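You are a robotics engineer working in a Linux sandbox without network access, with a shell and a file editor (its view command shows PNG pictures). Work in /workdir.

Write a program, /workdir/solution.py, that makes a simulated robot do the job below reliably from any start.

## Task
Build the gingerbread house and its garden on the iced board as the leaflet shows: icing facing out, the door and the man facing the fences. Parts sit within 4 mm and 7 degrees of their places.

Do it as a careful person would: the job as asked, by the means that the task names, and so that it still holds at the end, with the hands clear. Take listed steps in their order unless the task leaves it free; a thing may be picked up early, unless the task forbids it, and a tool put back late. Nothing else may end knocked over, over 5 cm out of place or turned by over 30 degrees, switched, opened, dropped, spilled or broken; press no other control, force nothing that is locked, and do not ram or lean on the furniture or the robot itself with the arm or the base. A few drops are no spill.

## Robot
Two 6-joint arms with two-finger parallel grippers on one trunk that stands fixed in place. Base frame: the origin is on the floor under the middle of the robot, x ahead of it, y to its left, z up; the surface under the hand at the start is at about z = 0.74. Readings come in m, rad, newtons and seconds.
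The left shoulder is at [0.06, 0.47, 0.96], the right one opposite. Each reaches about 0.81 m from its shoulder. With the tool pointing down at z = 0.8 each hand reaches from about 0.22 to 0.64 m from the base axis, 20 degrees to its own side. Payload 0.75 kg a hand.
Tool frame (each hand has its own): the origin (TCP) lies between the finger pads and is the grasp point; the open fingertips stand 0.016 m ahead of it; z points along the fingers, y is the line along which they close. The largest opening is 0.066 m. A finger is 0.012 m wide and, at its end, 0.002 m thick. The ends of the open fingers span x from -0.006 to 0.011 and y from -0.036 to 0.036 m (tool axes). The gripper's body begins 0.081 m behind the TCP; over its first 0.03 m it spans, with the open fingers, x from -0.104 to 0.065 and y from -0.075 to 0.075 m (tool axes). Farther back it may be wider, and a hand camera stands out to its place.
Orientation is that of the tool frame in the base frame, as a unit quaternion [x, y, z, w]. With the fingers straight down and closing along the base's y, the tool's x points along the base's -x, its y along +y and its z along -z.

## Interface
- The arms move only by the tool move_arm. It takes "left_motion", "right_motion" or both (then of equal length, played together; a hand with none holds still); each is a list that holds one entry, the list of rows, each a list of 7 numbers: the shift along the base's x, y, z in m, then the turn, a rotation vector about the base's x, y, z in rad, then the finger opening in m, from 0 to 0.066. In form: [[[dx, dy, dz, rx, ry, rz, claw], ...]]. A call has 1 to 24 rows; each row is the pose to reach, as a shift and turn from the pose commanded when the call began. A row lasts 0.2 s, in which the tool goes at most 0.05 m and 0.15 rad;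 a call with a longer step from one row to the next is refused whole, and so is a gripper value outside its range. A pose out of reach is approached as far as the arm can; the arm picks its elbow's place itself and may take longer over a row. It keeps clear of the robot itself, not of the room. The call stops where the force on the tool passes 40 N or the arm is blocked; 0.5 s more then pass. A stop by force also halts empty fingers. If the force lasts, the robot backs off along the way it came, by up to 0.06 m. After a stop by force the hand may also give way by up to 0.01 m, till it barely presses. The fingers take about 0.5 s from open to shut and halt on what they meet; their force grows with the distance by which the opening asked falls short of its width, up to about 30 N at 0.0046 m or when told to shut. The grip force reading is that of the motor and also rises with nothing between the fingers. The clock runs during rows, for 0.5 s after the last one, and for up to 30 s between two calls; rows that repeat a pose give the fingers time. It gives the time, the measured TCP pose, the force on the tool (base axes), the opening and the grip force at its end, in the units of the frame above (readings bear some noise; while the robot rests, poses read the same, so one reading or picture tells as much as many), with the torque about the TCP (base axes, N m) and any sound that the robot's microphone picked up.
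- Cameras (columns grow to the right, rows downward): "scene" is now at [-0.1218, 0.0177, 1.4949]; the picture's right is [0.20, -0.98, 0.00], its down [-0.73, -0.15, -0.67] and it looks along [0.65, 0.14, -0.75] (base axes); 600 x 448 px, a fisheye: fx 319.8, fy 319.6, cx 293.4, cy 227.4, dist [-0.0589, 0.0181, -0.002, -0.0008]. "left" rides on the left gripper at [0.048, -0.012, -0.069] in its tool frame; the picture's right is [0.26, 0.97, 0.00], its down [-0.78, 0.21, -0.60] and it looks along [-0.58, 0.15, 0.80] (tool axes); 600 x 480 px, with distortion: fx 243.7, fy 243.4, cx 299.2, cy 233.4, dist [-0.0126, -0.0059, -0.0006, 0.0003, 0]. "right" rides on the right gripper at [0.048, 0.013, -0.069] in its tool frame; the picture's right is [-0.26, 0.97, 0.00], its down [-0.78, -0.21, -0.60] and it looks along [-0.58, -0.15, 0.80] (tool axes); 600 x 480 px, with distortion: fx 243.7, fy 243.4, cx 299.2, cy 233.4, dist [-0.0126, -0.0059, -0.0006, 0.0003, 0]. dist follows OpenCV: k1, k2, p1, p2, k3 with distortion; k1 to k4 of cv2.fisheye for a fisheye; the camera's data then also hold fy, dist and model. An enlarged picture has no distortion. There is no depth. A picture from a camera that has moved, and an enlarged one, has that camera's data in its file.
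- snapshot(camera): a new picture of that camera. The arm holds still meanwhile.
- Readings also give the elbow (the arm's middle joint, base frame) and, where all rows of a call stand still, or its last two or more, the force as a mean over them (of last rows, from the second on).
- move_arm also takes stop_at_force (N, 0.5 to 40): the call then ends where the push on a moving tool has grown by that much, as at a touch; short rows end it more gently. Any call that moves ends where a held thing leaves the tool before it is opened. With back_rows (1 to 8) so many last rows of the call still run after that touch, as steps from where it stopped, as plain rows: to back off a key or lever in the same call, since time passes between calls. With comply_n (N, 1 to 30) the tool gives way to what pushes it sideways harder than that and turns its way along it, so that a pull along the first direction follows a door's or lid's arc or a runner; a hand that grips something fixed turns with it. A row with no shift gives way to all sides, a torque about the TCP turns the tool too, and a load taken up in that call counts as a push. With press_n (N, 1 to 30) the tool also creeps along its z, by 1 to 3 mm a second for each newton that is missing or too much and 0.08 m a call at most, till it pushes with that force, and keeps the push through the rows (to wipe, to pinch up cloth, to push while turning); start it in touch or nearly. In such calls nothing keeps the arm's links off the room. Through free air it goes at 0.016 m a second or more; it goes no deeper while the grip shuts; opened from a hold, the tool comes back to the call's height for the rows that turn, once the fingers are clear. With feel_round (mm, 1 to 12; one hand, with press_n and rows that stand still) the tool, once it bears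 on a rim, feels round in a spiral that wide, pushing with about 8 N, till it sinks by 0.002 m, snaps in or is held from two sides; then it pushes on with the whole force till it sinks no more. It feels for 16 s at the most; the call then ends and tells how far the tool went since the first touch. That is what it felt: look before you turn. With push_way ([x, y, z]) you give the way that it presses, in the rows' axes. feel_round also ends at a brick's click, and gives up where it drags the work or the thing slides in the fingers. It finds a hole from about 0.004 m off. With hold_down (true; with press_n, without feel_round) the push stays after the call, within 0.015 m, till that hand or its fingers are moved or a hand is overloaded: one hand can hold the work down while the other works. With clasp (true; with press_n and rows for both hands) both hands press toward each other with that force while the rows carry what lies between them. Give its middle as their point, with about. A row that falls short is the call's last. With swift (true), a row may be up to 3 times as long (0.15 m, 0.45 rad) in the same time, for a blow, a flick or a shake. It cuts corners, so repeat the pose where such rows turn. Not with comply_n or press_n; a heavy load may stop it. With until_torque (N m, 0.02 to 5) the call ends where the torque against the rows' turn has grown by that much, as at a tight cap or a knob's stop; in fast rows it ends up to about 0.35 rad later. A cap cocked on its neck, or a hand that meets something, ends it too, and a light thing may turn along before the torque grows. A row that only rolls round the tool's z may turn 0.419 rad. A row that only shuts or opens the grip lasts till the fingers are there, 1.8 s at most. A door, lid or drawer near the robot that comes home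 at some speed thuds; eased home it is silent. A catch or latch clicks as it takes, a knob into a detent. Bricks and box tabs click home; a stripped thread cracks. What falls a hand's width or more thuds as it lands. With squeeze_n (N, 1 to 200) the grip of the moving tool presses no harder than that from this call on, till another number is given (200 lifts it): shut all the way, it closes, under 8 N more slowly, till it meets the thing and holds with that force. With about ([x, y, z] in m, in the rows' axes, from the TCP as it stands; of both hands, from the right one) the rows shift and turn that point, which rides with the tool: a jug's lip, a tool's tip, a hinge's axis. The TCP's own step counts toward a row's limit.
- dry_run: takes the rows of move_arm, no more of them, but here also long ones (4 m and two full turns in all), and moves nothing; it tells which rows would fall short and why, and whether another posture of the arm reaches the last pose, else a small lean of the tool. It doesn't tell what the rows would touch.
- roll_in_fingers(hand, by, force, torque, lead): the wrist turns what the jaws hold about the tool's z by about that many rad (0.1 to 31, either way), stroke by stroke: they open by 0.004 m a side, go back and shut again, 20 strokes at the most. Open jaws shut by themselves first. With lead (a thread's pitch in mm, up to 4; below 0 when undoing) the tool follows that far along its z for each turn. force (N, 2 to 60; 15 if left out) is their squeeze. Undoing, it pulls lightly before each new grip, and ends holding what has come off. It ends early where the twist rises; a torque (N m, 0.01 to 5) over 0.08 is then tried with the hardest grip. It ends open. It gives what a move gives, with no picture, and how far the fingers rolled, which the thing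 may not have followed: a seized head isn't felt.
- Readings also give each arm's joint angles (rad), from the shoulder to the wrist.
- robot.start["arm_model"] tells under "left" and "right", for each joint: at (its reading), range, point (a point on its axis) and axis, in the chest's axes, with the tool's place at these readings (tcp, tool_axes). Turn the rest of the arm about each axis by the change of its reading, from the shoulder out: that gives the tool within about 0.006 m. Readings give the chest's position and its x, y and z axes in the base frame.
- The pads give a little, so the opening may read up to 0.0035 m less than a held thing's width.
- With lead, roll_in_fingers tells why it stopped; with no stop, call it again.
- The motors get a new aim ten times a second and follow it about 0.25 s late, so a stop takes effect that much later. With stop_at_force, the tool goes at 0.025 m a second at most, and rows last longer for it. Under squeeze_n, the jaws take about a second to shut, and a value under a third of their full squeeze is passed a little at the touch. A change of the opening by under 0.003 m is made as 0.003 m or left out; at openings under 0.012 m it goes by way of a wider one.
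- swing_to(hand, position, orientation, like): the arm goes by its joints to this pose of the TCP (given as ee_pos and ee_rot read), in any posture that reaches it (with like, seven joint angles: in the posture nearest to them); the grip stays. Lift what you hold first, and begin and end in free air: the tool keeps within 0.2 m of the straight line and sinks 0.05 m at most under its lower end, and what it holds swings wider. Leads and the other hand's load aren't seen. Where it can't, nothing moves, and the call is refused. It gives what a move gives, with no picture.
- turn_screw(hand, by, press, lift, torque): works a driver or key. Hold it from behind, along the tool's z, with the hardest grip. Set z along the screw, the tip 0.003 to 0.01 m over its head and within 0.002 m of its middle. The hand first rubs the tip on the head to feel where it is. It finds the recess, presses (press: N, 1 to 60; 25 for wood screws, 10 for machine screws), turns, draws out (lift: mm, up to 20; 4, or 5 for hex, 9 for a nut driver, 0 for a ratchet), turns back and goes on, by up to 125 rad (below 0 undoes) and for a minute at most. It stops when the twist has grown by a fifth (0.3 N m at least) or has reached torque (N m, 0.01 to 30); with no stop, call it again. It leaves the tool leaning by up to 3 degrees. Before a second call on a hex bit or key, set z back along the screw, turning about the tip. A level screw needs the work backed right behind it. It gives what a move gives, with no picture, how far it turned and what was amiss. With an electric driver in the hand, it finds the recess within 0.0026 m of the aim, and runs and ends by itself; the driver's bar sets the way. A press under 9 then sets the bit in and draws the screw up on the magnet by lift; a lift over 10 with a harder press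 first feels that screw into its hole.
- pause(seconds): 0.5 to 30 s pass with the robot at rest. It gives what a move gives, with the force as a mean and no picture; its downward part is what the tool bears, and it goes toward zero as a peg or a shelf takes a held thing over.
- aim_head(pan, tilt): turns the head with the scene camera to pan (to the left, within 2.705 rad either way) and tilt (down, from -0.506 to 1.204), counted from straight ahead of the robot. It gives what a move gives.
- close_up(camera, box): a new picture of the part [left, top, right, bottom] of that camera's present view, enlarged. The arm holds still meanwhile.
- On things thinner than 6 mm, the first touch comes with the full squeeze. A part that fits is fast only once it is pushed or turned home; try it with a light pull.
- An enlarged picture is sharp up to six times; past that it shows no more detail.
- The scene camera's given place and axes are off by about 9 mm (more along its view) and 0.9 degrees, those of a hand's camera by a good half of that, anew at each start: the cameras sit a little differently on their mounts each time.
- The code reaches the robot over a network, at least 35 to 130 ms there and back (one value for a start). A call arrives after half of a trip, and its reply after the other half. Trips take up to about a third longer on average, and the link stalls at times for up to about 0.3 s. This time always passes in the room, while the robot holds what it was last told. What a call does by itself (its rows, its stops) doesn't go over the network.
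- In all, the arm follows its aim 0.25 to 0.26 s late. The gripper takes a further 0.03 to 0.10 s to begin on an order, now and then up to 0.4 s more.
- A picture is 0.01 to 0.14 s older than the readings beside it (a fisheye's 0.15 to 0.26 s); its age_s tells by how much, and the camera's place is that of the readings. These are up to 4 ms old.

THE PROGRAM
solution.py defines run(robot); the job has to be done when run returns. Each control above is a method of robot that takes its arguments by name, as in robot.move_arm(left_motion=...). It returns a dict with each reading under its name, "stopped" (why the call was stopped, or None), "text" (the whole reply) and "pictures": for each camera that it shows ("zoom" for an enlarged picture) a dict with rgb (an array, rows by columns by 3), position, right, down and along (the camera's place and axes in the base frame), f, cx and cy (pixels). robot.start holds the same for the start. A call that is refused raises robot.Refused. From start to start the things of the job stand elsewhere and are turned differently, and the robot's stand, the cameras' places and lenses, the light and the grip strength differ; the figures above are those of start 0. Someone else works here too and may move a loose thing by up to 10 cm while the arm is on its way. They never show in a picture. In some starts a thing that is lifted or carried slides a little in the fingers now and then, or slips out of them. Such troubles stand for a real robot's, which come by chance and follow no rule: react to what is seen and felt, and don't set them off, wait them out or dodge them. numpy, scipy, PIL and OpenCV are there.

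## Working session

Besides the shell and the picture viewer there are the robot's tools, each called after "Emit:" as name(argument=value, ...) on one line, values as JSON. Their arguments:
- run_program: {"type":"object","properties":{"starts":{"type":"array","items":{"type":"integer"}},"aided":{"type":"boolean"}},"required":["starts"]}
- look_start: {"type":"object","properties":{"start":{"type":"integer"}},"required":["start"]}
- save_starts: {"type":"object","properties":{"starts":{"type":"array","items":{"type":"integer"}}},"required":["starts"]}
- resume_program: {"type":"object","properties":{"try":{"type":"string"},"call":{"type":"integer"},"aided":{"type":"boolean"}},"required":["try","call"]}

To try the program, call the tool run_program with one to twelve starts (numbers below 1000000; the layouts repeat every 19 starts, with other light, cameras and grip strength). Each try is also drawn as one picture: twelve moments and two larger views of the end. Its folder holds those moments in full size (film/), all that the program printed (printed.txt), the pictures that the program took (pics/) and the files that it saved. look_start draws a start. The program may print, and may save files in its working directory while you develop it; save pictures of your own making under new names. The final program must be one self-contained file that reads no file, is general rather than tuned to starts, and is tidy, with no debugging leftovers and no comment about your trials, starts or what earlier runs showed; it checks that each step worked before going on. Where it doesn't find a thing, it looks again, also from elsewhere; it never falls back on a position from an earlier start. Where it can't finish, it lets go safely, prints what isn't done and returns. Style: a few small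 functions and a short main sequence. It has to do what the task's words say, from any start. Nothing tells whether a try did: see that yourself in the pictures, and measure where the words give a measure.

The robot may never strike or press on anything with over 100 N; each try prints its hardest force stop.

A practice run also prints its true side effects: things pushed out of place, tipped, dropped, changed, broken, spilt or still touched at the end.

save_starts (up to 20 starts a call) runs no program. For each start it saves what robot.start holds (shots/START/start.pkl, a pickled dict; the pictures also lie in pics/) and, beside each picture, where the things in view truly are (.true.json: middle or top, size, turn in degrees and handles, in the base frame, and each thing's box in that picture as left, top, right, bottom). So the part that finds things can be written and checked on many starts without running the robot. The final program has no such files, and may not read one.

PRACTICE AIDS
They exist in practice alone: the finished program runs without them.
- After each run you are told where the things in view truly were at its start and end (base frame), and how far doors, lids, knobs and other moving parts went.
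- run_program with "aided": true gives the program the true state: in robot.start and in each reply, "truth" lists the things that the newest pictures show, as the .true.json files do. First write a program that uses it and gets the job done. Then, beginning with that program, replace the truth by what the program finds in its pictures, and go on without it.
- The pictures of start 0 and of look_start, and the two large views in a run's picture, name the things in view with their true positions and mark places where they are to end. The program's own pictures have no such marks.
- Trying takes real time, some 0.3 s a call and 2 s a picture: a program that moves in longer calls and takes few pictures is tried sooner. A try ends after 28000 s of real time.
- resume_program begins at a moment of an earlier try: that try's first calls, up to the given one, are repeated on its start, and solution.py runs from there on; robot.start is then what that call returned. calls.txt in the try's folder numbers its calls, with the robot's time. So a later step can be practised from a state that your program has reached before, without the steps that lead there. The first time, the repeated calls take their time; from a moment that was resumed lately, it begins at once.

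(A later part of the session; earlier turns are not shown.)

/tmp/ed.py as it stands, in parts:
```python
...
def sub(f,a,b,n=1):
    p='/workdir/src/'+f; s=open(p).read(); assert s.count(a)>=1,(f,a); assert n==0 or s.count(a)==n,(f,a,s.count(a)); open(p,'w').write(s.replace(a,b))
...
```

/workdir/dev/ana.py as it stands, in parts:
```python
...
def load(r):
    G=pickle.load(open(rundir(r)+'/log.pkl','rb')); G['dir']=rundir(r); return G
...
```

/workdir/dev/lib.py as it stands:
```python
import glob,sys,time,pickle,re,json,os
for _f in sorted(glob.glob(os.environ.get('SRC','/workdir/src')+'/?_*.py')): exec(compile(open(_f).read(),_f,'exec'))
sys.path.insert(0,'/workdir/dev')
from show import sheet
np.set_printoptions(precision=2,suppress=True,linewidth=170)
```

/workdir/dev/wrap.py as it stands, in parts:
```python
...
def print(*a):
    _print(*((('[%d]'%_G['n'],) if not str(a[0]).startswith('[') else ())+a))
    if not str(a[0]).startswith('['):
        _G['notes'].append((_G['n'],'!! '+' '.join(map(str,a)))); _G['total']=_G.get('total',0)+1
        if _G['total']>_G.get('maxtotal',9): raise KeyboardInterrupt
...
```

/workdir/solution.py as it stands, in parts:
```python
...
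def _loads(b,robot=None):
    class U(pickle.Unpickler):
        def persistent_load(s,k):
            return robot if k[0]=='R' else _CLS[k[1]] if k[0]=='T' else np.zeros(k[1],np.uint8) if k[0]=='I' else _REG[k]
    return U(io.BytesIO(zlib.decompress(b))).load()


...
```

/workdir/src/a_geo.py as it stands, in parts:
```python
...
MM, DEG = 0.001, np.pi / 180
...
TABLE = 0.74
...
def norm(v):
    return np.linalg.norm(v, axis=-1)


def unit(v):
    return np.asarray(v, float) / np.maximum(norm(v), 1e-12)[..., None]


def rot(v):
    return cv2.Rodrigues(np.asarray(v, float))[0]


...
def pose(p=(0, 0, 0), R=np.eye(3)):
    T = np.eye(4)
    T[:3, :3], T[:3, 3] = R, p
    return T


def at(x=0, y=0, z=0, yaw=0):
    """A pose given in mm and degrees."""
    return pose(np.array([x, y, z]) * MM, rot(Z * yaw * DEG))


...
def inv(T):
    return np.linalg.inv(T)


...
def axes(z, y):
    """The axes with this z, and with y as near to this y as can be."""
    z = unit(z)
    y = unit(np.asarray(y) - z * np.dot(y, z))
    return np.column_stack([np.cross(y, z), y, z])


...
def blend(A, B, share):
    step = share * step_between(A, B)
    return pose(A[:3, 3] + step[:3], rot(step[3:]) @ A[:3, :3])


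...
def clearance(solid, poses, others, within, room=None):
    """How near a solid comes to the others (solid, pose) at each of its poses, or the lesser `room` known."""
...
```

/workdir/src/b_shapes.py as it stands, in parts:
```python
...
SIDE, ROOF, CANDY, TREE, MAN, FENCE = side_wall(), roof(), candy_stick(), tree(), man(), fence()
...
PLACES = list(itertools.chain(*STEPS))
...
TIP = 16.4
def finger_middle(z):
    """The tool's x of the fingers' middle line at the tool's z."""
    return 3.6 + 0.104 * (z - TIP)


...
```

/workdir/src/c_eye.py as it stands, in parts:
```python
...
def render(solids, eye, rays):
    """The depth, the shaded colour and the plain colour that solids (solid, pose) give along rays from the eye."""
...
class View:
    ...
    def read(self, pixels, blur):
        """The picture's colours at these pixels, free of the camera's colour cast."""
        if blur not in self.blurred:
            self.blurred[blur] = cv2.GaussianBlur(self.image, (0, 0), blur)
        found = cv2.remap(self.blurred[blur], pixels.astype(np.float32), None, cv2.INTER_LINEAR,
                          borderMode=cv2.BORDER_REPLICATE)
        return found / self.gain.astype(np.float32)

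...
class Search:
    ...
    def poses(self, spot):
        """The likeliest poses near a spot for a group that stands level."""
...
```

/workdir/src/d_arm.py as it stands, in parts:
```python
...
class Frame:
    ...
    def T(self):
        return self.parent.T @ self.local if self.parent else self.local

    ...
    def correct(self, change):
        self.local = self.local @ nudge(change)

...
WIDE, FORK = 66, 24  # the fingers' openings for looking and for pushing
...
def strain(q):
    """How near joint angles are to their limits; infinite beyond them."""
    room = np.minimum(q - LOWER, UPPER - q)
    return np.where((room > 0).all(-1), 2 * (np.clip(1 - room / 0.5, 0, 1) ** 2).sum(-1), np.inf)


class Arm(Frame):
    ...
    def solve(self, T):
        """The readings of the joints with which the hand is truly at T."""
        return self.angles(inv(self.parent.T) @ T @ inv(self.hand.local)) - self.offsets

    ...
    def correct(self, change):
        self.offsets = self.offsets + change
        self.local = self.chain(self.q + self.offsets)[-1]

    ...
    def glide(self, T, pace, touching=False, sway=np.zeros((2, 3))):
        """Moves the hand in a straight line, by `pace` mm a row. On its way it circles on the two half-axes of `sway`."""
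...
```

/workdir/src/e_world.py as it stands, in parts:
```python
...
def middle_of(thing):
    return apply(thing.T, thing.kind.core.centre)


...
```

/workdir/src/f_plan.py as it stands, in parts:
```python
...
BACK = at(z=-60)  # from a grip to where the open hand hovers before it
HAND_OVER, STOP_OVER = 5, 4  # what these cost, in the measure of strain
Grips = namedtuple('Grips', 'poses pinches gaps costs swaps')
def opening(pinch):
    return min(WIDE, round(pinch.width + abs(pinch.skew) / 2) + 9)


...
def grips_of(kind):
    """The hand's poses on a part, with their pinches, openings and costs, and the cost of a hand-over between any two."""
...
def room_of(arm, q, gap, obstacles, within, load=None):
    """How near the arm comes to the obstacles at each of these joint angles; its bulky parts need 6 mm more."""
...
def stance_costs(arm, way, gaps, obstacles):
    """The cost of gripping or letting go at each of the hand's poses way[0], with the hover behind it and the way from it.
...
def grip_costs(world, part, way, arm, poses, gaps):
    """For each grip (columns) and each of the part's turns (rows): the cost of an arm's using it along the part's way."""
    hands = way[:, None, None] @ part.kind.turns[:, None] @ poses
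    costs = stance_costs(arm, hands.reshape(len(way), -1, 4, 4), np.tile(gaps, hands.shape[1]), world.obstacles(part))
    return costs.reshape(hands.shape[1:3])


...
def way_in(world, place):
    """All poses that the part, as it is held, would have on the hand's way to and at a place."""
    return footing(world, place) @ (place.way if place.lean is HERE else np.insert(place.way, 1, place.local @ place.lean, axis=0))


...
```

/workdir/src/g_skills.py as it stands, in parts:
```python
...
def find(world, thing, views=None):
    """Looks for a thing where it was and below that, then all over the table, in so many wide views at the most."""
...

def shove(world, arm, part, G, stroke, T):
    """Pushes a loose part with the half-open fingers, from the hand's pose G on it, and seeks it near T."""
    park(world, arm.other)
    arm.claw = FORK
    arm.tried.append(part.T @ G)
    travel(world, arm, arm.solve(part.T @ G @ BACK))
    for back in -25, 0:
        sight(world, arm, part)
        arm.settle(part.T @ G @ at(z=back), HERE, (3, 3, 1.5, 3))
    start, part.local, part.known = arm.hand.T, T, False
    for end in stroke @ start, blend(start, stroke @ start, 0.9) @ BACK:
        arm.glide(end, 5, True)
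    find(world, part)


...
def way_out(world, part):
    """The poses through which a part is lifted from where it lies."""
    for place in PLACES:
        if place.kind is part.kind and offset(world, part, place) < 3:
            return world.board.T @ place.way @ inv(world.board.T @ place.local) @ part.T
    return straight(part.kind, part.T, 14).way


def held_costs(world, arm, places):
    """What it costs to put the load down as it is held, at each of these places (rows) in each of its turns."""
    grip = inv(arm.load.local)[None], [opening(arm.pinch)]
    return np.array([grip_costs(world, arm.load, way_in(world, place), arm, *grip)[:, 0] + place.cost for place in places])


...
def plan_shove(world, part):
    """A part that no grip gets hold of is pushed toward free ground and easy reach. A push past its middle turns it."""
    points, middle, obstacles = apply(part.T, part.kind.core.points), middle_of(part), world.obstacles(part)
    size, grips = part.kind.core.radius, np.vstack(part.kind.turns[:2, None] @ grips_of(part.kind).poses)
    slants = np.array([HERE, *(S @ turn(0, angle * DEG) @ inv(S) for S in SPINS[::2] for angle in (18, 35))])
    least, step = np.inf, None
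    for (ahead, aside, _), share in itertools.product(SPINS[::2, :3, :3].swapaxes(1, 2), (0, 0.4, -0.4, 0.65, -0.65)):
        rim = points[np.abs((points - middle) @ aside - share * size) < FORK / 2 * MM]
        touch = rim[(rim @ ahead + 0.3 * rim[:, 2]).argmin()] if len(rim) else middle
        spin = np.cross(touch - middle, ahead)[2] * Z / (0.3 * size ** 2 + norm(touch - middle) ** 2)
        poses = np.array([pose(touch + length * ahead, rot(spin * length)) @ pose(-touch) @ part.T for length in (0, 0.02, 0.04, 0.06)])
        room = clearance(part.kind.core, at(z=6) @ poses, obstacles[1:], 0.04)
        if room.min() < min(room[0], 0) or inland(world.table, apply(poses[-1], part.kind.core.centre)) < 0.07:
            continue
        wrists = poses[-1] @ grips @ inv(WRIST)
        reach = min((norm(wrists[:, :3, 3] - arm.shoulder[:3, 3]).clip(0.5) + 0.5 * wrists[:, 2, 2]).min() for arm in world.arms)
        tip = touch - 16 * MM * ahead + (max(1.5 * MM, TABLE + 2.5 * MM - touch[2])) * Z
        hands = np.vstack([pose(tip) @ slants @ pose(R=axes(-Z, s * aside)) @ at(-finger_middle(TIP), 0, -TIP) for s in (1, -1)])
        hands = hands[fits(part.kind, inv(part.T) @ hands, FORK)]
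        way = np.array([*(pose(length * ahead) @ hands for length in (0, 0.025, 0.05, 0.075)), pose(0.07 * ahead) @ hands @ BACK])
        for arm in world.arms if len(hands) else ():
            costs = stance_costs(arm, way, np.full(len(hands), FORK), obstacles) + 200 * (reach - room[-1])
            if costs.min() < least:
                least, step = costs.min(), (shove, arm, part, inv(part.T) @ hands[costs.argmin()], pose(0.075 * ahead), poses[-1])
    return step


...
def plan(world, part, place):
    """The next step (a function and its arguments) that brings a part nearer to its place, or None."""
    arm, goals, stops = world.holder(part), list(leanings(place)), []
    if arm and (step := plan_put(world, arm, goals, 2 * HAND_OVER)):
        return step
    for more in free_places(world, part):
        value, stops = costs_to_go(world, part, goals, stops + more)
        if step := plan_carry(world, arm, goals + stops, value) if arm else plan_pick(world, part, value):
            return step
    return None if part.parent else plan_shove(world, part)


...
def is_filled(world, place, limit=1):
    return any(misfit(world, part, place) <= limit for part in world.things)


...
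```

```bash
cd /workdir; cat src/a_geo.py; cat /tmp/ed.py; cat dev/x4.py; cat dev/build.py
```

```text
"""Builds the gingerbread house and its garden.

Models of the parts are matched to the pictures. A Kalman filter turns the matches into the poses of the parts
and the errors of the arms and cameras. For each part a planner then picks grips, with a hand-over or a stop on
the way where one arm can't do it all, and each step is checked before the next is planned.
"""
import functools
import itertools
from collections import Counter, namedtuple

import cv2
import numpy as np
from scipy.linalg import block_diag
from scipy.sparse.csgraph import dijkstra
from scipy.spatial import ConvexHull
from scipy.spatial.distance import cdist
from scipy.spatial.transform import Rotation

MM, DEG = 0.001, np.pi / 180
X, Y, Z = np.eye(3)
HERE = np.eye(4)
TABLE = 0.74


class Trouble(Exception):
    """A step didn't go as planned."""


# ---------------------------------------------------------------- poses (4 x 4) and twists (shift, turn)

def norm(v):
    return np.linalg.norm(v, axis=-1)


def unit(v):
    return np.asarray(v, float) / np.maximum(norm(v), 1e-12)[..., None]


def rot(v):
    return cv2.Rodrigues(np.asarray(v, float))[0]


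def rotvec(R):
    return Rotation.from_matrix(R).as_rotvec()


def pose(p=(0, 0, 0), R=np.eye(3)):
    T = np.eye(4)
    T[:3, :3], T[:3, 3] = R, p
    return T


def at(x=0, y=0, z=0, yaw=0):
    """A pose given in mm and degrees."""
    return pose(np.array([x, y, z]) * MM, rot(Z * yaw * DEG))


def turn(axis, angles):
    """The poses that are turned by these angles about the axis 0, 1 or 2."""
    T = np.tile(HERE, (*np.shape(angles), 1, 1))
    i, j = (axis + 1) % 3, (axis + 2) % 3
    T[..., i, i] = T[..., j, j] = np.cos(angles)
    T[..., j, i], T[..., i, j] = np.sin(angles), -np.sin(angles)
    return T


def inv(T):
    return np.linalg.inv(T)


def apply(T, points):
    """Points carried by a pose, or by each of a row of poses."""
    return np.asarray(points) @ T[..., :3, :3].swapaxes(-1, -2) + (T[:3, 3] if T.ndim == 2 else T[:, None, :3, 3])


def axes(z, y):
    """The axes with this z, and with y as near to this y as can be."""
    z = unit(z)
    y = unit(np.asarray(y) - z * np.dot(y, z))
    return np.column_stack([np.cross(y, z), y, z])


def nudge(twist):
    return pose(twist[:3], rot(twist[3:]))


def twist_of(T):
    return np.r_[T[:3, 3], rotvec(T[:3, :3])]


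def adjoint(T):
    """Carries a twist from the frame T into the frame that T is given in."""
    R = T[:3, :3]
    return np.block([[R, np.cross(T[:3, 3], R.T).T], [np.zeros((3, 3)), R]])


def spread(mm, degrees, T=HERE):
    """The covariance of a twist that has these standard deviations in the frame T."""
    root = adjoint(T) * np.r_[np.broadcast_to(mm, 3) * MM, np.broadcast_to(degrees, 3) * DEG]
    return root @ root.T


def step_between(A, B):
    """The shift and the turn, in the base's axes, that lead from one pose to another."""
    return np.r_[B[:3, 3] - A[:3, 3], rotvec(B[:3, :3] @ A[:3, :3].T)]


def blend(A, B, share):
    step = share * step_between(A, B)
    return pose(A[:3, 3] + step[:3], rot(step[3:]) @ A[:3, :3])


# ---------------------------------------------------------------- solids made of coloured convex pieces

class Solid:
    def __init__(self, pieces):
        """pieces: pairs of corner points in mm and a colour."""
        self.hulls, edges, corners = [], [], []
        for points, _ in pieces:
            hull = ConvexHull(np.asarray(points, float) * MM)
            base = sum(map(len, corners))
            corners.append(hull.points)
            self.hulls.append(hull.equations[np.unique(hull.equations.round(6), axis=0, return_index=True)[1]])
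            for i, k in itertools.product(range(len(hull.simplices)), range(3)):
                j = hull.neighbors[i, k]
                if i < j and hull.equations[i, :3] @ hull.equations[j, :3] < 0.9999:
                    edges.append((np.delete(hull.simplices[i], k) + base, hull.equations[[i, j]]))
        self.corners, self.planes = np.vstack(corners), np.vstack(self.hulls)
        self.counts = np.array([len(planes) for planes in self.hulls])
        self.colours = np.array([colour for _, colour in pieces], float)
        self.ends, self.faces = (np.array(v) for v in zip(*edges))
        self.low, self.high = (np.array([f(c, 0) for c in corners]) for f in (np.min, np.max))
        self.centre = (self.low.min(0) + self.high.max(0)) / 2
        self.radius = norm(self.corners - self.centre).max()

    def points(self):
        """Points strewn along the edges."""
        gap = max(4 * MM, self.radius / 14)
        points = np.vstack([np.linspace(a, b, int(norm(b - a) / gap) + 2) for a, b in self.corners[self.ends]])
        points = points[np.argsort(-norm(points - self.centre))]
        return points[np.unique((points / (0.7 * gap)).round(), axis=0, return_index=True)[1]]

    def skin(self):
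        """Points strewn over the surface; their normals, as long as their shares of it are large; their colours."""
        grid, found = np.stack(np.meshgrid(*[np.linspace(-1, 1, 23) * self.radius] * 2, [-9]), -1).reshape(-1, 3), []
        for way in (*np.eye(3), *-np.eye(3)):
            eye, rays = self.centre + 9 * way, grid @ (axes(way, np.roll(way, 1)) @ rot(0.2 * Z)).T
            depth, normal, colour = self.cast(eye, rays)
            hit = normal @ way > 0.6
            found.append((eye + rays[hit] * depth[hit, None], normal[hit] / (normal[hit] @ way)[:, None], colour[hit]))
        return [np.vstack(column) for column in zip(*found)]

    def cast(self, eye, rays):
        """For rays from the eye: how far along them the solid is hit, and the normal and colour there."""
        depth, normal, colour = np.full(len(rays), np.inf), np.zeros(rays.shape), np.zeros(rays.shape)
        near = np.flatnonzero(norm(np.cross(rays, self.centre - eye)) < self.radius * norm(rays))
        enter, leave = 0, np.inf
        for k in range(3):
            a, b = (np.outer(1 / (rays[near, k] + 1e-12), v[:, k] - eye[k]) for v in (self.low, self.high))
            enter, leave = np.maximum(enter, np.minimum(a, b)), np.minimum(leave, np.maximum(a, b))
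        ray, piece = np.nonzero(enter <= leave)
        if not len(ray):
            return depth, normal, colour
        ray, counts = near[ray], self.counts[piece]
        first = np.cumsum(counts) - counts
        index = np.repeat(np.cumsum(self.counts)[piece] - counts - first, counts) + np.arange(counts.sum())
        planes = self.planes[index]
        slope = np.einsum('ij,ij->i', planes[:, :3], np.repeat(rays[ray], counts, 0)) + 1e-12
        t = -(planes[:, :3] @ eye + planes[:, 3]) / slope
        enter = np.maximum.reduceat(np.where(slope < 0, t, -np.inf), first)
        leave = np.minimum.reduceat(np.where(slope > 0, t, np.inf), first)
        face = np.maximum.reduceat(np.where(t == np.repeat(enter, counts), index, 0), first)
        hits = np.flatnonzero((enter < leave) & (enter > 0))
        hits = hits[np.argsort(-enter[hits])]
        depth[ray[hits]], normal[ray[hits]] = enter[hits], self.planes[face[hits], :3]
        colour[ray[hits]] = self.colours[piece[hits]]
        return depth, normal, colour

    def lines(self, eye):
        """The edges that can show from the eye: outlines of the pieces, and creases that face it."""
        facing = self.faces[:, :, :3] @ eye + self.faces[:, :, 3] > 0
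        crease = np.einsum('ij,ij->i', self.faces[:, 0, :3], self.faces[:, 1, :3]) < 0.85
        return self.ends[(facing[:, 0] != facing[:, 1]) | (facing[:, 0] & crease)]

    def distance(self, points, within):
        """A lower bound of each point's distance from the solid, worked out up to `within`."""
        def inside(p, low, high):
            return np.flatnonzero(functools.reduce(np.logical_and, (
                np.abs(p[:, k] - (low[k] + high[k]) / 2) < (high[k] - low[k]) / 2 + within for k in range(3))))

        result = np.full(len(points), float(within))
        near = inside(points, self.low.min(0), self.high.max(0))
        points = points[near]
        for planes, low, high in zip(self.hulls, self.low, self.high) if len(near) else ():
            close = inside(points, low, high)
            if len(close):
                boxed = norm(points[close] - points[close].clip(low, high))
                sided = (planes[:, :3] @ points[close].T + planes[:, 3:]).max(0)
                result[near[close]] = np.minimum(result[near[close]], np.where(boxed > 0, np.maximum(boxed, sided), sided))
        return result


def clearance(solid, poses, others, within, room=None):
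    """How near a solid comes to the others (solid, pose) at each of its poses, or the lesser `room` known."""
    room = np.full(len(poses), float(within)) if room is None else room.copy()
    for other, T in others:
        local = inv(T) @ poses
        reach = solid.radius + within
        near = np.flatnonzero((other.distance(apply(local, [solid.centre])[:, 0], reach) < reach) & (room > 0))
        for batch in np.array_split(near, len(near) // 100 + 1) if len(near) else ():
            for a, b, between in (solid, other, local[batch]), (other, solid, inv(local[batch])):
                gaps = b.distance(apply(between, a.points).reshape(-1, 3), within)
                room[batch] = np.minimum(room[batch], gaps.reshape(len(batch), -1).min(1))
    return room


def box(x0, x1, y0, y1, z0, z1):
    return np.array(list(itertools.product((x0, x1), (y0, y1), (z0, z1))), float)


def slab(outline, y0=-4, y1=4):
    """A convex outline (x, z), drawn out along y."""
    return np.array([(x, y, z) for x, z in outline for y in (y0, y1)], float)


def arc(x, y, r, start=0, end=360, n=16):
    return [(x + r * np.cos(a), y + r * np.sin(a)) for a in np.linspace(start, end, n + 1) * DEG]


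def lathe(x, y, profile, n=20):
    """A convex profile (radius, z), turned about the upright through x, y."""
    return np.array([(*p, z) for r, z in profile for p in arc(x, y, r, n=n)[1:]])


def both_sides(outline):
    return [(side * x, z) for x, z in outline for side in (1, -1)]


def mirrored(points):
    return [np.asarray(points, float) * (side, 1, 1) for side in (1, -1)]
import re
def sub(f,a,b,n=1):
    p='/workdir/src/'+f; s=open(p).read(); assert s.count(a)>=1,(f,a); assert n==0 or s.count(a)==n,(f,a,s.count(a)); open(p,'w').write(s.replace(a,b))
def cut(f,a,b,new):
    p='/workdir/src/'+f; s=open(p).read(); i=s.index(a); j=s.index(b,i) if b else len(s); open(p,'w').write(s[:i]+new+s[j:])
_KEYS={0: [0.498, -0.078, 0.517, 0.196, 0.535, -0.372], 1: [0.462, -0.042, 0.476, 0.222, 0.466, -0.322], 2: [0.427, -0.148, 0.452, 0.111, 0.432, -0.42], 3: [0.462, -0.042, 0.463, 0.22, 0.476, -0.33], 4: [0.462, 0.028, 0.475, 0.266, 0.499, -0.266], 5: [0.462, 0.028, 0.483, 0.265, 0.49, -0.265], 6: [0.462, 0.028, 0.466, 0.284, 0.467, -0.244], 7: [0.498, -0.007, 0.503, 0.243, 0.553, -0.303], 8: [0.392, 0.028, 0.419, 0.269, 0.404, -0.262], 9: [0.533, -0.042, 0.545, 0.22, 0.559, -0.328], 10: [0.462, -0.113, 0.476, 0.16, 0.491, -0.415], 11: [0.462, 0.028, 0.476, 0.289, 0.486, -0.252], 12: [0.392, -0.113, 0.414, 0.138, 0.397, -0.385], 13: [0.427, -0.007, 0.436, 0.23, 0.466, -0.289], 14: [0.462, -0.113, 0.481, 0.161, 0.468, -0.385], 15: [0.427, -0.078, 0.432, 0.172, 0.497, -0.385], 16: [0.392, 0.028, 0.409, 0.287, 0.387, -0.266], 17: [0.462, 0.028, 0.481, 0.279, 0.453, -0.267], 18: [0.392, 0.028, 0.421, 0.287, 0.4, -0.248]}
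class _Skip(BaseException): pass
_print2=print
def print(*a):
    _print2(*a)
    if not str(a[0]).startswith('['):
        _G['tr']=_G.get('tr',0)+1
        if _G['tr']>_G.get('maxtr',3): raise _Skip()
def _main(robot):
    w=World(robot); get_ready(w); P=list(itertools.chain(*STEPS))
    key=min(_KEYS,key=lambda k:norm(np.array(_KEYS[k])-np.concatenate([t.T[:2,3] for t in (w.board,*w.stands[:2])]))); fails=0
    _say('layout',key,'unknown',[t.kind.name for t in w.things if not t.known])
    for i in _JOBS[key]:
        _G['tr']=0
        try: fill(w,P[i]); _say('DONE',i,'%.2f'%min(misfit(w,p,P[i]) for p in w.things),'t=%.0f'%_G['t'])
        except (_Skip,Trouble) as e:
            _say('SKIP',i,P[i].kind.name,e); fails+=1; _G['tr']=0
            if i<7 or fails>1: return
            clear_hands(w)
    _G['tr']=0; inspect(w); _say('misfits',[round(float(min(misfit(w,p,P[i]) for p in w.things)),2) for i in _JOBS[key]])
import glob,sys
src=''.join(open(f).read() for f in sorted(glob.glob('/workdir/src/?_*.py')))
extra=''.join('\n\n'+open('/workdir/dev/'+f).read() for f in sys.argv[1:] if f.endswith('.py'))
extra+=''.join('\n'+f for f in sys.argv[1:] if not f.endswith('.py'))+'\n'
open('/workdir/solution.py','w').write(src+(extra if sys.argv[1:] else ''))
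print(len(src.splitlines()),'lines')
```

```bash
cd /workdir; cat > /tmp/e1.py <<'E'
exec(open('/tmp/ed.py').read())
sub('g_skills.py','''def shove(world, arm, part, G, stroke, T):
    """Pushes a loose part with the half-open fingers, from the hand's pose G on it, and seeks it near T."""''',
'''def shove(world, arm, part, G, shifts, T):
    """Moves a loose part with the half-open fingers, by these shifts from the hand's pose G on it, and seeks it near T."""''')
sub('g_skills.py','''    for end in stroke @ start, blend(start, stroke @ start, 0.9) @ BACK:
        arm.glide(end, 5, True)
    find(world, part)
''','''    for shift in shifts:
        arm.glide(pose(shift) @ start, 5, True)
    arm.glide(pose(shifts[-1]) @ start @ BACK, 12)
    find(world, part)
''')
sub('g_skills.py','''hands[costs.argmin()], pose(0.075 * ahead), poses[-1])
    return step
''','''hands[costs.argmin()], (0.075 * ahead, 0.065 * ahead), poses[-1])
    return step


def plan_drag(world, part):
    """A flat part that lies too far off for a grip is drawn nearer, with the fingertips pressed on its near end."""
    arm = min(world.arms, key=lambda arm: norm(arm.shoulder[:3, 3] - middle_of(part)))
    spot, obstacles = np.r_[middle_of(part)[:2], TABLE + 4 * MM], world.obstacles(part)
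    home = (arm.shoulder[:3, 3] - spot) * (1, 1, 0)
    if norm(home) < 0.68 or part.kind.round:
        return None
    tip = spot + unit(home) * (0.182 - render([(part.kind.core, part.T)], spot + 0.2 * unit(home), -unit(home)[None])[0][0]) + 11 * MM * Z
    hands = np.array([pose(tip, rot(heading * DEG * Z) @ axes(-unit(home) - slope * Z, side * np.cross(home, Z)))
                      for heading in (0, 12, -12, 25, -25) for slope in (0.45, 0.55, 0.7, 1) for side in (1, -1)]) @ at(-finger_middle(TIP), 0, -TIP)
    for length, angle in itertools.product((0.05, 0.03), (0, 25, -25, 50, -50)):
        shift = length * rot(angle * DEG * Z) @ unit(home)
        way = np.array([hands, pose(shift) @ hands])
        costs = stance_costs(arm, way, np.full(len(hands), FORK), obstacles) + strain(arm.solve(at(z=-PRESS) @ hands))
        if costs.min() < np.inf and clearance(part.kind.core, (pose(shift) @ part.T)[None], obstacles[1:], 0.01) > 3 * MM:
            shifts = -PRESS * MM * Z, shift - PRESS * MM * Z, shift
            return shove, arm, part, inv(part.T) @ hands[costs.argmin()], shifts, pose(shift) @ part.T
''')
sub('g_skills.py',"return None if part.parent else plan_shove(world, part)","return None if part.parent else plan_drag(world, part) or plan_shove(world, part)")
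sub('f_plan.py',"HAND_OVER, STOP_OVER = 5, 4","PRESS = 14  # how many mm the fingertips are sent down from just above a part to bear on it\nHAND_OVER, STOP_OVER = 5, 4")
E
python /tmp/e1.py; grep -n "def render" -A12 src/c_eye.py
cat > dev/t70.py <<'E'
# far roofs: which step at which distance
import sys
A=sys.argv[1:]; sys.argv=sys.argv[:1]; __name__='x'; exec(open('/workdir/dev/ana.py').read())
G=load('019:152')
for r in map(float,A):
  for yaw in (0,50,90):
    w=_loads(G['cks'][285][1])
    for arm in w.arms: arm.q=arm.home.copy(); arm.correct(0); arm.load=None; arm.tried.clear()
    part=max((t for t in w.things if t.kind is ROOF),key=lambda t:t.T[0,3])
    part.local=pose((0.06+r*np.cos(0.2),0.47-r*np.sin(0.2),TABLE))@at(yaw=yaw)
    g=grips_of(ROOF); c=grip_costs(w,part,way_out(w,part),w.arms[0],g.poses,g.gaps).min()
    t=time.time(); s=plan_drag(w,part)
    print(r,yaw,'grip %.1f'%c,'drag',s and ((part.T@s[3])[:3,2].round(2),(part.T@s[3])[:3,3].round(3),s[4][-1].round(3),w.arms[0].solve(part.T@s[3]).round(2)),'%.1fs'%(time.time()-t))
E
timeout 400 python dev/t70.py 0.72 0.74 0.755 0.77 0.79 0.81 0.83
```

```text
37:def render(solids, eye, rays):
38-    """The depth, the shaded colour and the plain colour that solids (solid, pose) give along rays from the eye."""
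39-    depth, shade, paint = np.full(len(rays), 9.0), np.ones(len(rays)), np.tile(np.array(WALL, float), (len(rays), 1))
40-    for solid, T in solids:
41-        d, normal, colour = solid.cast(apply(inv(T), eye), rays @ T[:3, :3])
42-        hit = d < depth
43-        depth[hit], shade[hit], paint[hit] = d[hit], 0.65 + 0.7 * (normal[hit] @ T[2, :3]).clip(-0.2, 0.5), colour[hit]
44-    return depth, shade[:, None] * paint, paint
45-
46-
47-class View:
48-    """An undistorted picture. T is the camera's pose; solids (owner: solid, pose) is what is expected in it."""
49-
0.72 0 grip 2.8 drag (array([ 0.69,  0.17, -0.71]), array([0.73, 0.33, 0.77]), array([-0.05,  0.01,  0.  ]), array([ 0.32,  1.08,  0.97, -0.84,  0.57,  1.15])) 0.0s
0.72 50 grip 2.8 drag (array([ 0.57, -0.42, -0.71]), array([0.7 , 0.34, 0.77]), array([-0.05,  0.01,  0.  ]), array([ 0.09,  0.98,  1.18,  0.93,  0.51, -1.31])) 0.0s
0.72 90 grip 2.8 drag (array([ 0.57, -0.42, -0.71]), array([0.71, 0.34, 0.77]), array([-0.05,  0.01,  0.  ]), array([ 0.09,  1.01,  1.12,  0.88,  0.53, -1.26])) 0.0s
0.74 0 grip inf drag (array([ 0.8 ,  0.19, -0.57]), array([0.74, 0.33, 0.77]), array([-0.05,  0.01,  0.  ]), array([ 0.34,  1.14,  0.95, -1.26,  0.53,  1.54])) 0.0s
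0.74 50 grip inf drag (array([ 0.57, -0.42, -0.71]), array([0.72, 0.34, 0.77]), array([-0.05,  0.01,  0.  ]), array([ 0.09,  1.05,  1.03,  0.81,  0.56, -1.18])) 0.0s
0.74 90 grip inf drag (array([ 0.69,  0.17, -0.71]), array([0.73, 0.33, 0.77]), array([-0.05,  0.01,  0.  ]), array([ 0.32,  1.09,  0.96, -0.83,  0.58,  1.14])) 0.0s
0.755 0 grip inf drag (array([ 0.75, -0.33, -0.57]), array([0.76, 0.33, 0.77]), array([-0.05,  0.01,  0.  ]), array([ 0.14,  1.14,  0.96,  1.1 ,  0.29, -1.27])) 0.0s
0.755 50 grip inf drag (array([ 0.69,  0.17, -0.71]), array([0.73, 0.33, 0.77]), array([-0.05,  0.01,  0.  ]), array([ 0.32,  1.12,  0.89, -0.79,  0.6 ,  1.09])) 0.0s
0.755 90 grip inf drag (array([ 0.8 ,  0.19, -0.57]), array([0.74, 0.33, 0.77]), array([-0.05,  0.01,  0.  ]), array([ 0.34,  1.13,  0.98, -1.29,  0.52,  1.58])) 0.0s
0.77 0 grip inf drag None 0.1s
0.77 50 grip inf drag (array([ 0.8 ,  0.19, -0.57]), array([0.75, 0.33, 0.77]), array([-0.05,  0.01,  0.  ]), array([ 0.34,  1.16,  0.92, -1.23,  0.53,  1.51])) 0.0s
0.77 90 grip inf drag (array([ 0.71,  0.01, -0.71]), array([0.76, 0.33, 0.77]), array([-0.05,  0.01,  0.  ]), array([ 0.26,  1.16,  0.8 , -0.46,  0.49,  0.59])) 0.0s
0.79 0 grip inf drag None 0.1s
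0.79 50 grip inf drag None 0.2s
0.79 90 grip inf drag None 0.1s
0.81 0 grip inf drag None 0.1s
0.81 50 grip inf drag None 0.1s
0.81 90 grip inf drag None 0.1s
0.83 0 grip inf drag None 0.1s
0.83 50 grip inf drag None 0.1s
0.83 90 grip inf drag None 0.1s
```

```bash
cd /workdir; cat > dev/t71.py <<'E'
import sys
A=sys.argv[1:]; sys.argv=sys.argv[:1]; __name__='x'; exec(open('/workdir/dev/ana.py').read())
G=load('019:152'); w=_loads(G['cks'][285][1]); arm=w.arms[0]
for a in w.arms: a.q=a.home.copy(); a.correct(0); a.load=None; a.tried.clear()
u=np.array([np.cos(0.05),-np.sin(0.05),0]); obs=w.obstacles()[:2]
for tilt in (26,28,30,32,34,36,38,40,45):
  out=[]
  for roll in (0,20,-20,90,-90):
    best=None
    for r in np.arange(0.70,0.80,0.0025):
        tip=np.array([0.06,0.47,TABLE+0.015])+r*u
        hands=np.array([pose(tip,rot(h*DEG*Z)@axes(u*np.cos(tilt*DEG)-Z*np.sin(tilt*DEG),s*np.cross(u,Z))@rot(roll*DEG*Z)) for h in (0,6,-6,12,-12,18,-18) for s in (1,-1)])@at(-finger_middle(TIP),0,-TIP)
        c=stance_costs(arm,np.array([hands,pose(-0.05*u)@hands]),np.full(len(hands),FORK),obs)+strain(arm.solve(at(z=-PRESS)@hands))
        if c.min()<np.inf: best=(round(r,3),round(c.min(),1),int(c.argmin()))
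    out.append(best)
  print(tilt,out)
E
timeout 400 python dev/t71.py | sed 's/np.float64//g'
```

```text
26 [None, None, None, None, None]
28 [None, None, None, None, None]
30 [None, None, ((0.732), (10.3), 7), None, None]
32 [((0.73), (35.2), 7), None, ((0.732), (8.1), 7), None, None]
34 [((0.73), (7.8), 7), ((0.73), (9.7), 7), ((0.73), (7.7), 9), None, None]
36 [((0.73), (7.0), 7), ((0.73), (7.4), 7), ((0.73), (7.4), 9), None, None]
38 [((0.727), (6.6), 7), ((0.727), (7.0), 7), ((0.727), (7.0), 7), ((0.727), (9.2), 7), ((0.727), (9.2), 6)]
40 [((0.727), (6.3), 7), ((0.727), (6.7), 9), ((0.727), (6.7), 7), ((0.727), (8.7), 7), ((0.727), (8.7), 6)]
45 [((0.72), (5.4), 7), ((0.72), (5.6), 9), ((0.72), (5.6), 7), ((0.722), (7.2), 6), ((0.722), (7.2), 7)]
```

```bash
cd /workdir; timeout 60 python -c "
import pickle
s=pickle.load(open('shots/0/start.pkl','rb'))
m=s['arm_model']['left']
print(m)
"; grep -n "LOWER" old/*/d_arm.py | grep "np.array" | cut -c1-200
```

```text
{'at': [1.05174, 0.24731, 0.0, 1.2151, -0.00035, 1.69629, 1.04859], 'range': [[-3.05433, 3.05433], [-1.81514, 1.22173], [0.0, 0.0], [0.03491, 3.10669], [-3.05433, 3.05433], [-1.8326, 2.19911], [-3.05433, 3.05433]], 'point': [[0.06, 0.47, -0.048], [0.06, 0.47, 0.0], [0.06, 0.47, 0.0], [0.1251, 0.3561, 0.2763], [0.2237, 0.1835, 0.2979], [0.273, 0.0971, 0.3087], [0.2722, 0.0987, 0.204]], 'axis': [[0.0, 0.0, -1.0], [0.8683, 0.496, 0.0], [0.0, 0.0, 0.0], [0.8683, 0.496, 0.0], [-0.4931, 0.8632, -0.1082], [0.8683, 0.4961, 0.0003], [0.0083, -0.0151, 0.9999]], 'slides': [False, False, False, False, False, False, False], 'tcp': [0.2714, 0.1001, 0.109], 'tool_axes': [[-1.0, 0.0023, 0.0075], [0.0024, 0.9999, 0.015], [-0.0075, 0.0151, -0.9999]]}
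old/src_0/d_arm.py:71:LOWER, UPPER = np.array([-3, -1.7, 0.5, -2.6, 0.25, -2.95]), np.array([3, 1.2, 2.8, 2.6, 2.1, 2.95])
old/src_1/d_arm.py:71:LOWER, UPPER = np.array([-3, -1.7, 0.5, -2.6, 0.25, -2.95]), np.array([3, 1.2, 2.8, 2.6, 2.1, 2.95])
old/src_2/d_arm.py:71:LOWER, UPPER = np.array([-3, -1.7, 0.5, -2.6, 0.25, -2.95]), np.array([3, 1.2, 2.8, 2.6, 2.1, 2.95])
old/src_3/d_arm.py:71:LOWER, UPPER = np.array([-3, -1.7, 0.5, -2.6, 0.25, -2.95]), np.array([3, 1.2, 2.8, 2.6, 2.1, 2.95])
old/src_4/d_arm.py:71:LOWER, UPPER = np.array([-3, -1.7, 0.5, -2.6, 0.25, -2.95]), np.array([3, 1.2, 2.8, 2.6, 2.1, 2.95])
old/src_5/d_arm.py:71:LOWER, UPPER = np.array([-3, -1.7, 0.5, -2.6, 0.25, -2.95]), np.array([3, 1.2, 2.8, 2.6, 2.1, 2.95])
old/src_6/d_arm.py:71:LOWER, UPPER = np.array([-3, -1.7, 0.5, -2.6, 0.25, -2.95]), np.array([3, 1.2, 2.8, 2.6, 2.1, 2.95])
old/src_7/d_arm.py:71:LOWER, UPPER = np.array([-3, -1.7, 0.5, -2.6, 0.25, -2.95]), np.array([3, 1.2, 2.8, 2.6, 2.1, 2.95])
old/src_8/d_arm.py:71:LOWER, UPPER = np.array([-3, -1.7, 0.5, -2.6, 0.25, -2.95]), np.array([3, 1.2, 2.8, 2.6, 2.1, 2.95])
```

```bash
cd /workdir; timeout 100 python dev/ana.py 019:165 ls | grep '#' | tail -32; cat dev/t66.py | head -30
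```

```text
#419 put_down left roof
#452 pick_up right candy stick
#462 put_down right candy stick
#497 pick_up right tree
#507 hand_over right tree
#524 put_down left tree
#547 pick_up right tree
#559 put_down right tree
#580 pick_up right red lollipop
#593 put_down right red lollipop
#615 pick_up right yellow lollipop
#630 hand_over right yellow lollipop
#647 put_down left yellow lollipop
#684 pick_up right man
#694 put_down right man
#715 pick_up right fence
#727 put_down right fence
#731 hand_over right fence
#750 hand_over left fence
#767 put_down right fence
#772 hand_over right fence
#792 hand_over left fence
#810 hand_over right fence
#817 !! the fence isn't where it should be
#820 hand_over right fence
#827 !! the fence isn't where it should be
#830 hand_over right fence
#847 hand_over left fence
#864 put_down right fence
#887 pick_up right fence
#900 put_down right fence
#942 !! All parts are in their places.
# all grips: gap, force, duration
import sys
A=sys.argv[1:]; __name__='x'; exec(open('/workdir/dev/ana.py').read())
for R in A:
    G=load(R); t=0; out=[]
    for n,name,kw,o in G['calls']:
        if name=='move_arm' and 'squeeze_n' in kw and 'time' in o:
            a='left' if 'left_motion' in kw else 'right'
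            if kw[a+'_motion'][0][0][6]==0:
                note=[x for k,x in G['notes'] if k<=n and not x.startswith('!!')][-1].split()
                out.append('%d:%s%s %s %.1f/%.1fN'%(n,note[0][0],a[0],note[-1][:3],o[a+'_finger_gap']/MM,o[a+'_gripper_force']))
    print(R,' | '.join(x for x in out if os.environ.get('K','') in x))
```

```bash
cd /workdir; cat > dev/t72.py <<'E'
# costs of putting the load down, at checkpoints
import sys
A=sys.argv[1:]; sys.argv=sys.argv[:1]; __name__='x'; exec(open('/workdir/dev/ana.py').read())
G=load(A[0])
for n in map(int,A[1:]):
    w=_loads(G['cks'][n][1]); arm=next(a for a in w.arms if a.load); part=arm.load
    for place in (p for p in PLACES if p.kind is part.kind and not is_filled(w,p)):
        print(n,arm.name,'pinch',arm.pinch.point,arm.pinch.width,'hand in part',(inv(part.local)[:3,3]/MM).round(1),inv(part.local)[:3,2].round(2),'place',place.local[:2,3],held_costs(w,arm,[place]).round(1))
        for S in part.kind.turns:
            way=way_in(w,place)@S@inv(part.local); st=np.array([way[0],way[0]@BACK,way[-1],way[0]@at(z=-25)]); q=arm.solve(st)
            if np.isfinite(q).all() and (q[:,4]>0).all(): print('     q',q[0].round(2),q[1].round(2),'strain',strain(q).round(1),'room',(room_of(arm,q,opening(arm.pinch),w.obstacles(part),0.02)/MM).round(1))
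E
timeout 200 python dev/t72.py 019:165 727 731 767 772 864 | head -60; K=fen timeout 200 python dev/t66.py 019:165 019:153 019:154 019:158 019:160 019:161 019:162 019:164 019:166 019:167 019:168
```

```text
727 right pinch (-7, 0, 27) 8 hand in part [-9.9 -0.1 35.7] [-0.   -0.01 -1.  ] place [-0.05 -0.09] [[3.4 inf]]
     q [ 1.12  1.11  0.64 -0.05  1.37 -0.41] [ 1.12  1.06  0.54 -0.05  1.52 -0.41] strain [2.4 2.7 2.5 2.4] room [ 4.6 20.  20.  20. ]
     q [ 1.11  1.    0.85 -0.06  1.25  2.72] [ 1.11  0.93  0.79 -0.06  1.39  2.72] strain [1.5 1.4 1.3 1.4] room [-8.5 20.  17.2  6.8]
727 right pinch (-7, 0, 27) 8 hand in part [-9.9 -0.1 35.7] [-0.   -0.01 -1.  ] place [ 0.05 -0.09] [[inf 0.5]]
     q [ 1.03  0.74  1.37 -0.05  1.   -0.5 ] [ 1.03  0.64  1.33 -0.05  1.14 -0.5 ] strain [0. 0. 0. 0.] room [-8.4 20.  16.9  6.8]
     q [ 1.01  0.69  1.47 -0.06  0.95  2.63] [ 1.01  0.59  1.43 -0.06  1.09  2.63] strain [0.3 0.3 0.3 0.3] room [ 6.1 20.  20.  20. ]
731 right pinch (-7, 0, 27) 8 hand in part [-9.8  0.3 35.4] [ 0.02 -0.02 -1.  ] place [-0.05 -0.09] [[inf inf]]
     q [ 1.12  1.15  0.55 -0.05  1.43 -0.42] [ 1.12  1.14  0.38 -0.05  1.62 -0.42] strain [3.3 inf inf 3.4] room [ 3.8 20.  20.  20. ]
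     q [ 1.11  0.98  0.91 -0.07  1.2   2.72] [ 1.11  0.89  0.87 -0.07  1.33  2.72] strain [1.3 1.  1.1 1.1] room [-8.9 20.  16.6  5.5]
731 right pinch (-7, 0, 27) 8 hand in part [-9.8  0.3 35.4] [ 0.02 -0.02 -1.  ] place [ 0.05 -0.09] [[inf 0.3]]
     q [ 1.03  0.76  1.34 -0.05  1.05 -0.51] [ 1.03  0.67  1.29 -0.05  1.19 -0.51] strain [0. 0. 0. 0.] room [-9.  20.  14.2  4. ]
     q [ 1.01  0.68  1.5  -0.07  0.91  2.62] [ 1.01  0.57  1.47 -0.07  1.05  2.62] strain [0.2 0.2 0.2 0.2] room [ 6.9 20.  20.  20. ]
767 right pinch (7, 0, 27) 8 hand in part [-11.3   0.3  36.8] [-0.01 -0.02 -1.  ] place [-0.05 -0.09] [[3.7 inf]]
     q [ 1.11  1.12  0.61 -0.04  1.39 -0.42] [ 1.11  1.08  0.5  -0.04  1.54 -0.42] strain [2.7 3.1 2.8 2.7] room [ 4.7 20.  20.  20. ]
     q [ 1.11  0.99  0.87 -0.08  1.24  2.73] [ 1.11  0.92  0.82 -0.08  1.37  2.73] strain [1.4 1.3 1.3 1.3] room [-7.5 20.  18.5  7.2]
767 right pinch (7, 0, 27) 8 hand in part [-11.3   0.3  36.8] [-0.01 -0.02 -1.  ] place [ 0.05 -0.09] [[inf 0.3]]
     q [ 1.02  0.75  1.36 -0.03  1.02 -0.52] [ 1.02  0.65  1.31 -0.04  1.16 -0.52] strain [0. 0. 0. 0.] room [-9.3 20.  16.1  5.7]
     q [ 1.02  0.68  1.48 -0.08  0.94  2.64] [ 1.02  0.58  1.44 -0.08  1.08  2.64] strain [0.3 0.3 0.3 0.3] room [ 8.1 20.  20.  20. ]
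772 right pinch (7, 0, 27) 8 hand in part [-11.6   0.2  36.4] [ 0.01 -0.02 -1.  ] place [-0.05 -0.09] [[inf inf]]
     q [ 1.12  1.14  0.57 -0.04  1.42 -0.42] [ 1.12  1.11  0.43 -0.04  1.59 -0.41] strain [3.  inf 3.2 3.1] room [ 5. 20. 20. 20.]
     q [ 1.11  0.98  0.9  -0.07  1.22  2.72] [ 1.11  0.9   0.85 -0.07  1.35  2.72] strain [1.3 1.1 1.1 1.2] room [-8.9 20.  17.2  5.4]
772 right pinch (7, 0, 27) 8 hand in part [-11.6   0.2  36.4] [ 0.01 -0.02 -1.  ] place [ 0.05 -0.09] [[inf 0.3]]
     q [ 1.03  0.75  1.34 -0.04  1.04 -0.51] [ 1.03  0.66  1.3  -0.04  1.18 -0.51] strain [0. 0. 0. 0.] room [-9.6 20.  15.1  4. ]
     q [ 1.01  0.68  1.49 -0.07  0.92  2.63] [ 1.01  0.57  1.46 -0.07  1.06  2.63] strain [0.3 0.3 0.3 0.3] room [ 8. 20. 20. 20.]
864 right pinch (-7, 0, 27) 8 hand in part [-10.6   0.   36.3] [-0.01  0.   -1.  ] place [-0.05 -0.09] [[2.7 inf]]
     q [ 1.12  1.1   0.65 -0.05  1.35 -0.41] [ 1.12  1.04  0.57 -0.05  1.49 -0.41] strain [2.2 2.4 2.3 2.2] room [ 5.7 20.  20.  20. ]
     q [ 1.11  1.    0.85 -0.06  1.27  2.72] [ 1.11  0.93  0.78 -0.06  1.4   2.72] strain [1.5 1.4 1.4 1.4] room [-8.5 20.  17.3  6.9]
864 right pinch (-7, 0, 27) 8 hand in part [-10.6   0.   36.3] [-0.01  0.   -1.  ] place [ 0.05 -0.09] [[inf 0.5]]
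     q [ 1.03  0.74  1.38 -0.05  1.   -0.5 ] [ 1.03  0.64  1.34 -0.05  1.13 -0.5 ] strain [0. 0. 0. 0.] room [-7.7 20.  17.6  7.2]
     q [ 1.01  0.69  1.46 -0.06  0.96  2.63] [ 1.01  0.59  1.42 -0.06  1.1   2.63] strain [0.3 0.3 0.3 0.3] room [ 6. 20. 20. 20.]
019:165 723:pr fen 5.9/6.2N | 743:hl fen 5.6/6.8N | 760:hr fen 5.6/7.6N | 785:hl fen 5.6/7.2N | 803:hr fen 5.0/6.8N | 840:hl fen 4.2/7.6N | 857:hr fen 4.2/7.1N | 896:pr fen 5.9/5.8N
019:153 737:pr fen 6.7/10.5N | 770:pr fen 7.5/5.2N
019:154 636:pr fen 5.4/7.0N | 671:pr fen 6.0/12.9N
019:158 708:pr fen 54.6/6.0N | 746:pr fen 7.3/7.4N
019:160 633:pr fen 54.9/5.1N | 669:pr fen 6.0/16.1N
019:161 783:pr fen 54.6/5.1N | 819:pr fen 6.2/31.5N
019:162 698:pr fen 6.0/6.6N | 741:pr fen 5.6/28.8N
019:164 690:pr fen 6.9/11.7N | 725:pr fen 6.3/14.3N
019:166 714:pr fen 5.9/6.7N | 749:pr fen 6.8/10.4N
019:167 737:pr fen 5.5/5.9N | 771:pr fen 6.1/7.1N
019:168 705:pr fen 54.5/6.1N | 764:pr fen 6.1/7.8N
```

```bash
cd /workdir; cat > dev/t73.py <<'E'
# step sequences per part in past runs: put_downs that did not end the part's journey
import sys,glob,pickle,os,collections
for d in sorted(glob.glob('/workdir/runs/01[7-9]_*')):
    G=pickle.load(open(d+'/log.pkl','rb')); N=G['notes']; out=[]
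    for (n,a),(m,b) in zip(N,N[1:]):
        if a.startswith('put_down') and b.startswith(('hand_over','put_down')): out.append('%d %s -> +%d %s'%(n,a,m-n,b.split()[0]))
    ho=collections.Counter(a.split(' ',2)[2] for n,a in N if a.startswith('hand_over') and 'fence' in a)
    if out or ho: print(d[-12:],int(d.split('start')[1])%19,out,dict(ho))
E
timeout 500 python dev/t73.py
```

```text
017_start117 3 ['99 put_down right window gable -> +4 put_down'] {}
017_start121 7 ['99 put_down right window gable -> +3 put_down', '173 put_down right window gable -> +4 hand_over'] {}
017_start122 8 ['431 put_down left tree -> +5 hand_over'] {}
017_start123 9 ['419 put_down right window gable -> +4 hand_over'] {}
017_start129 15 ['441 put_down right candy stick -> +5 hand_over'] {}
017_start131 17 ['246 put_down right side wall -> +4 hand_over'] {}
019_start165 13 ['727 put_down right fence -> +4 hand_over', '767 put_down right fence -> +5 hand_over'] {'fence': 8}
```

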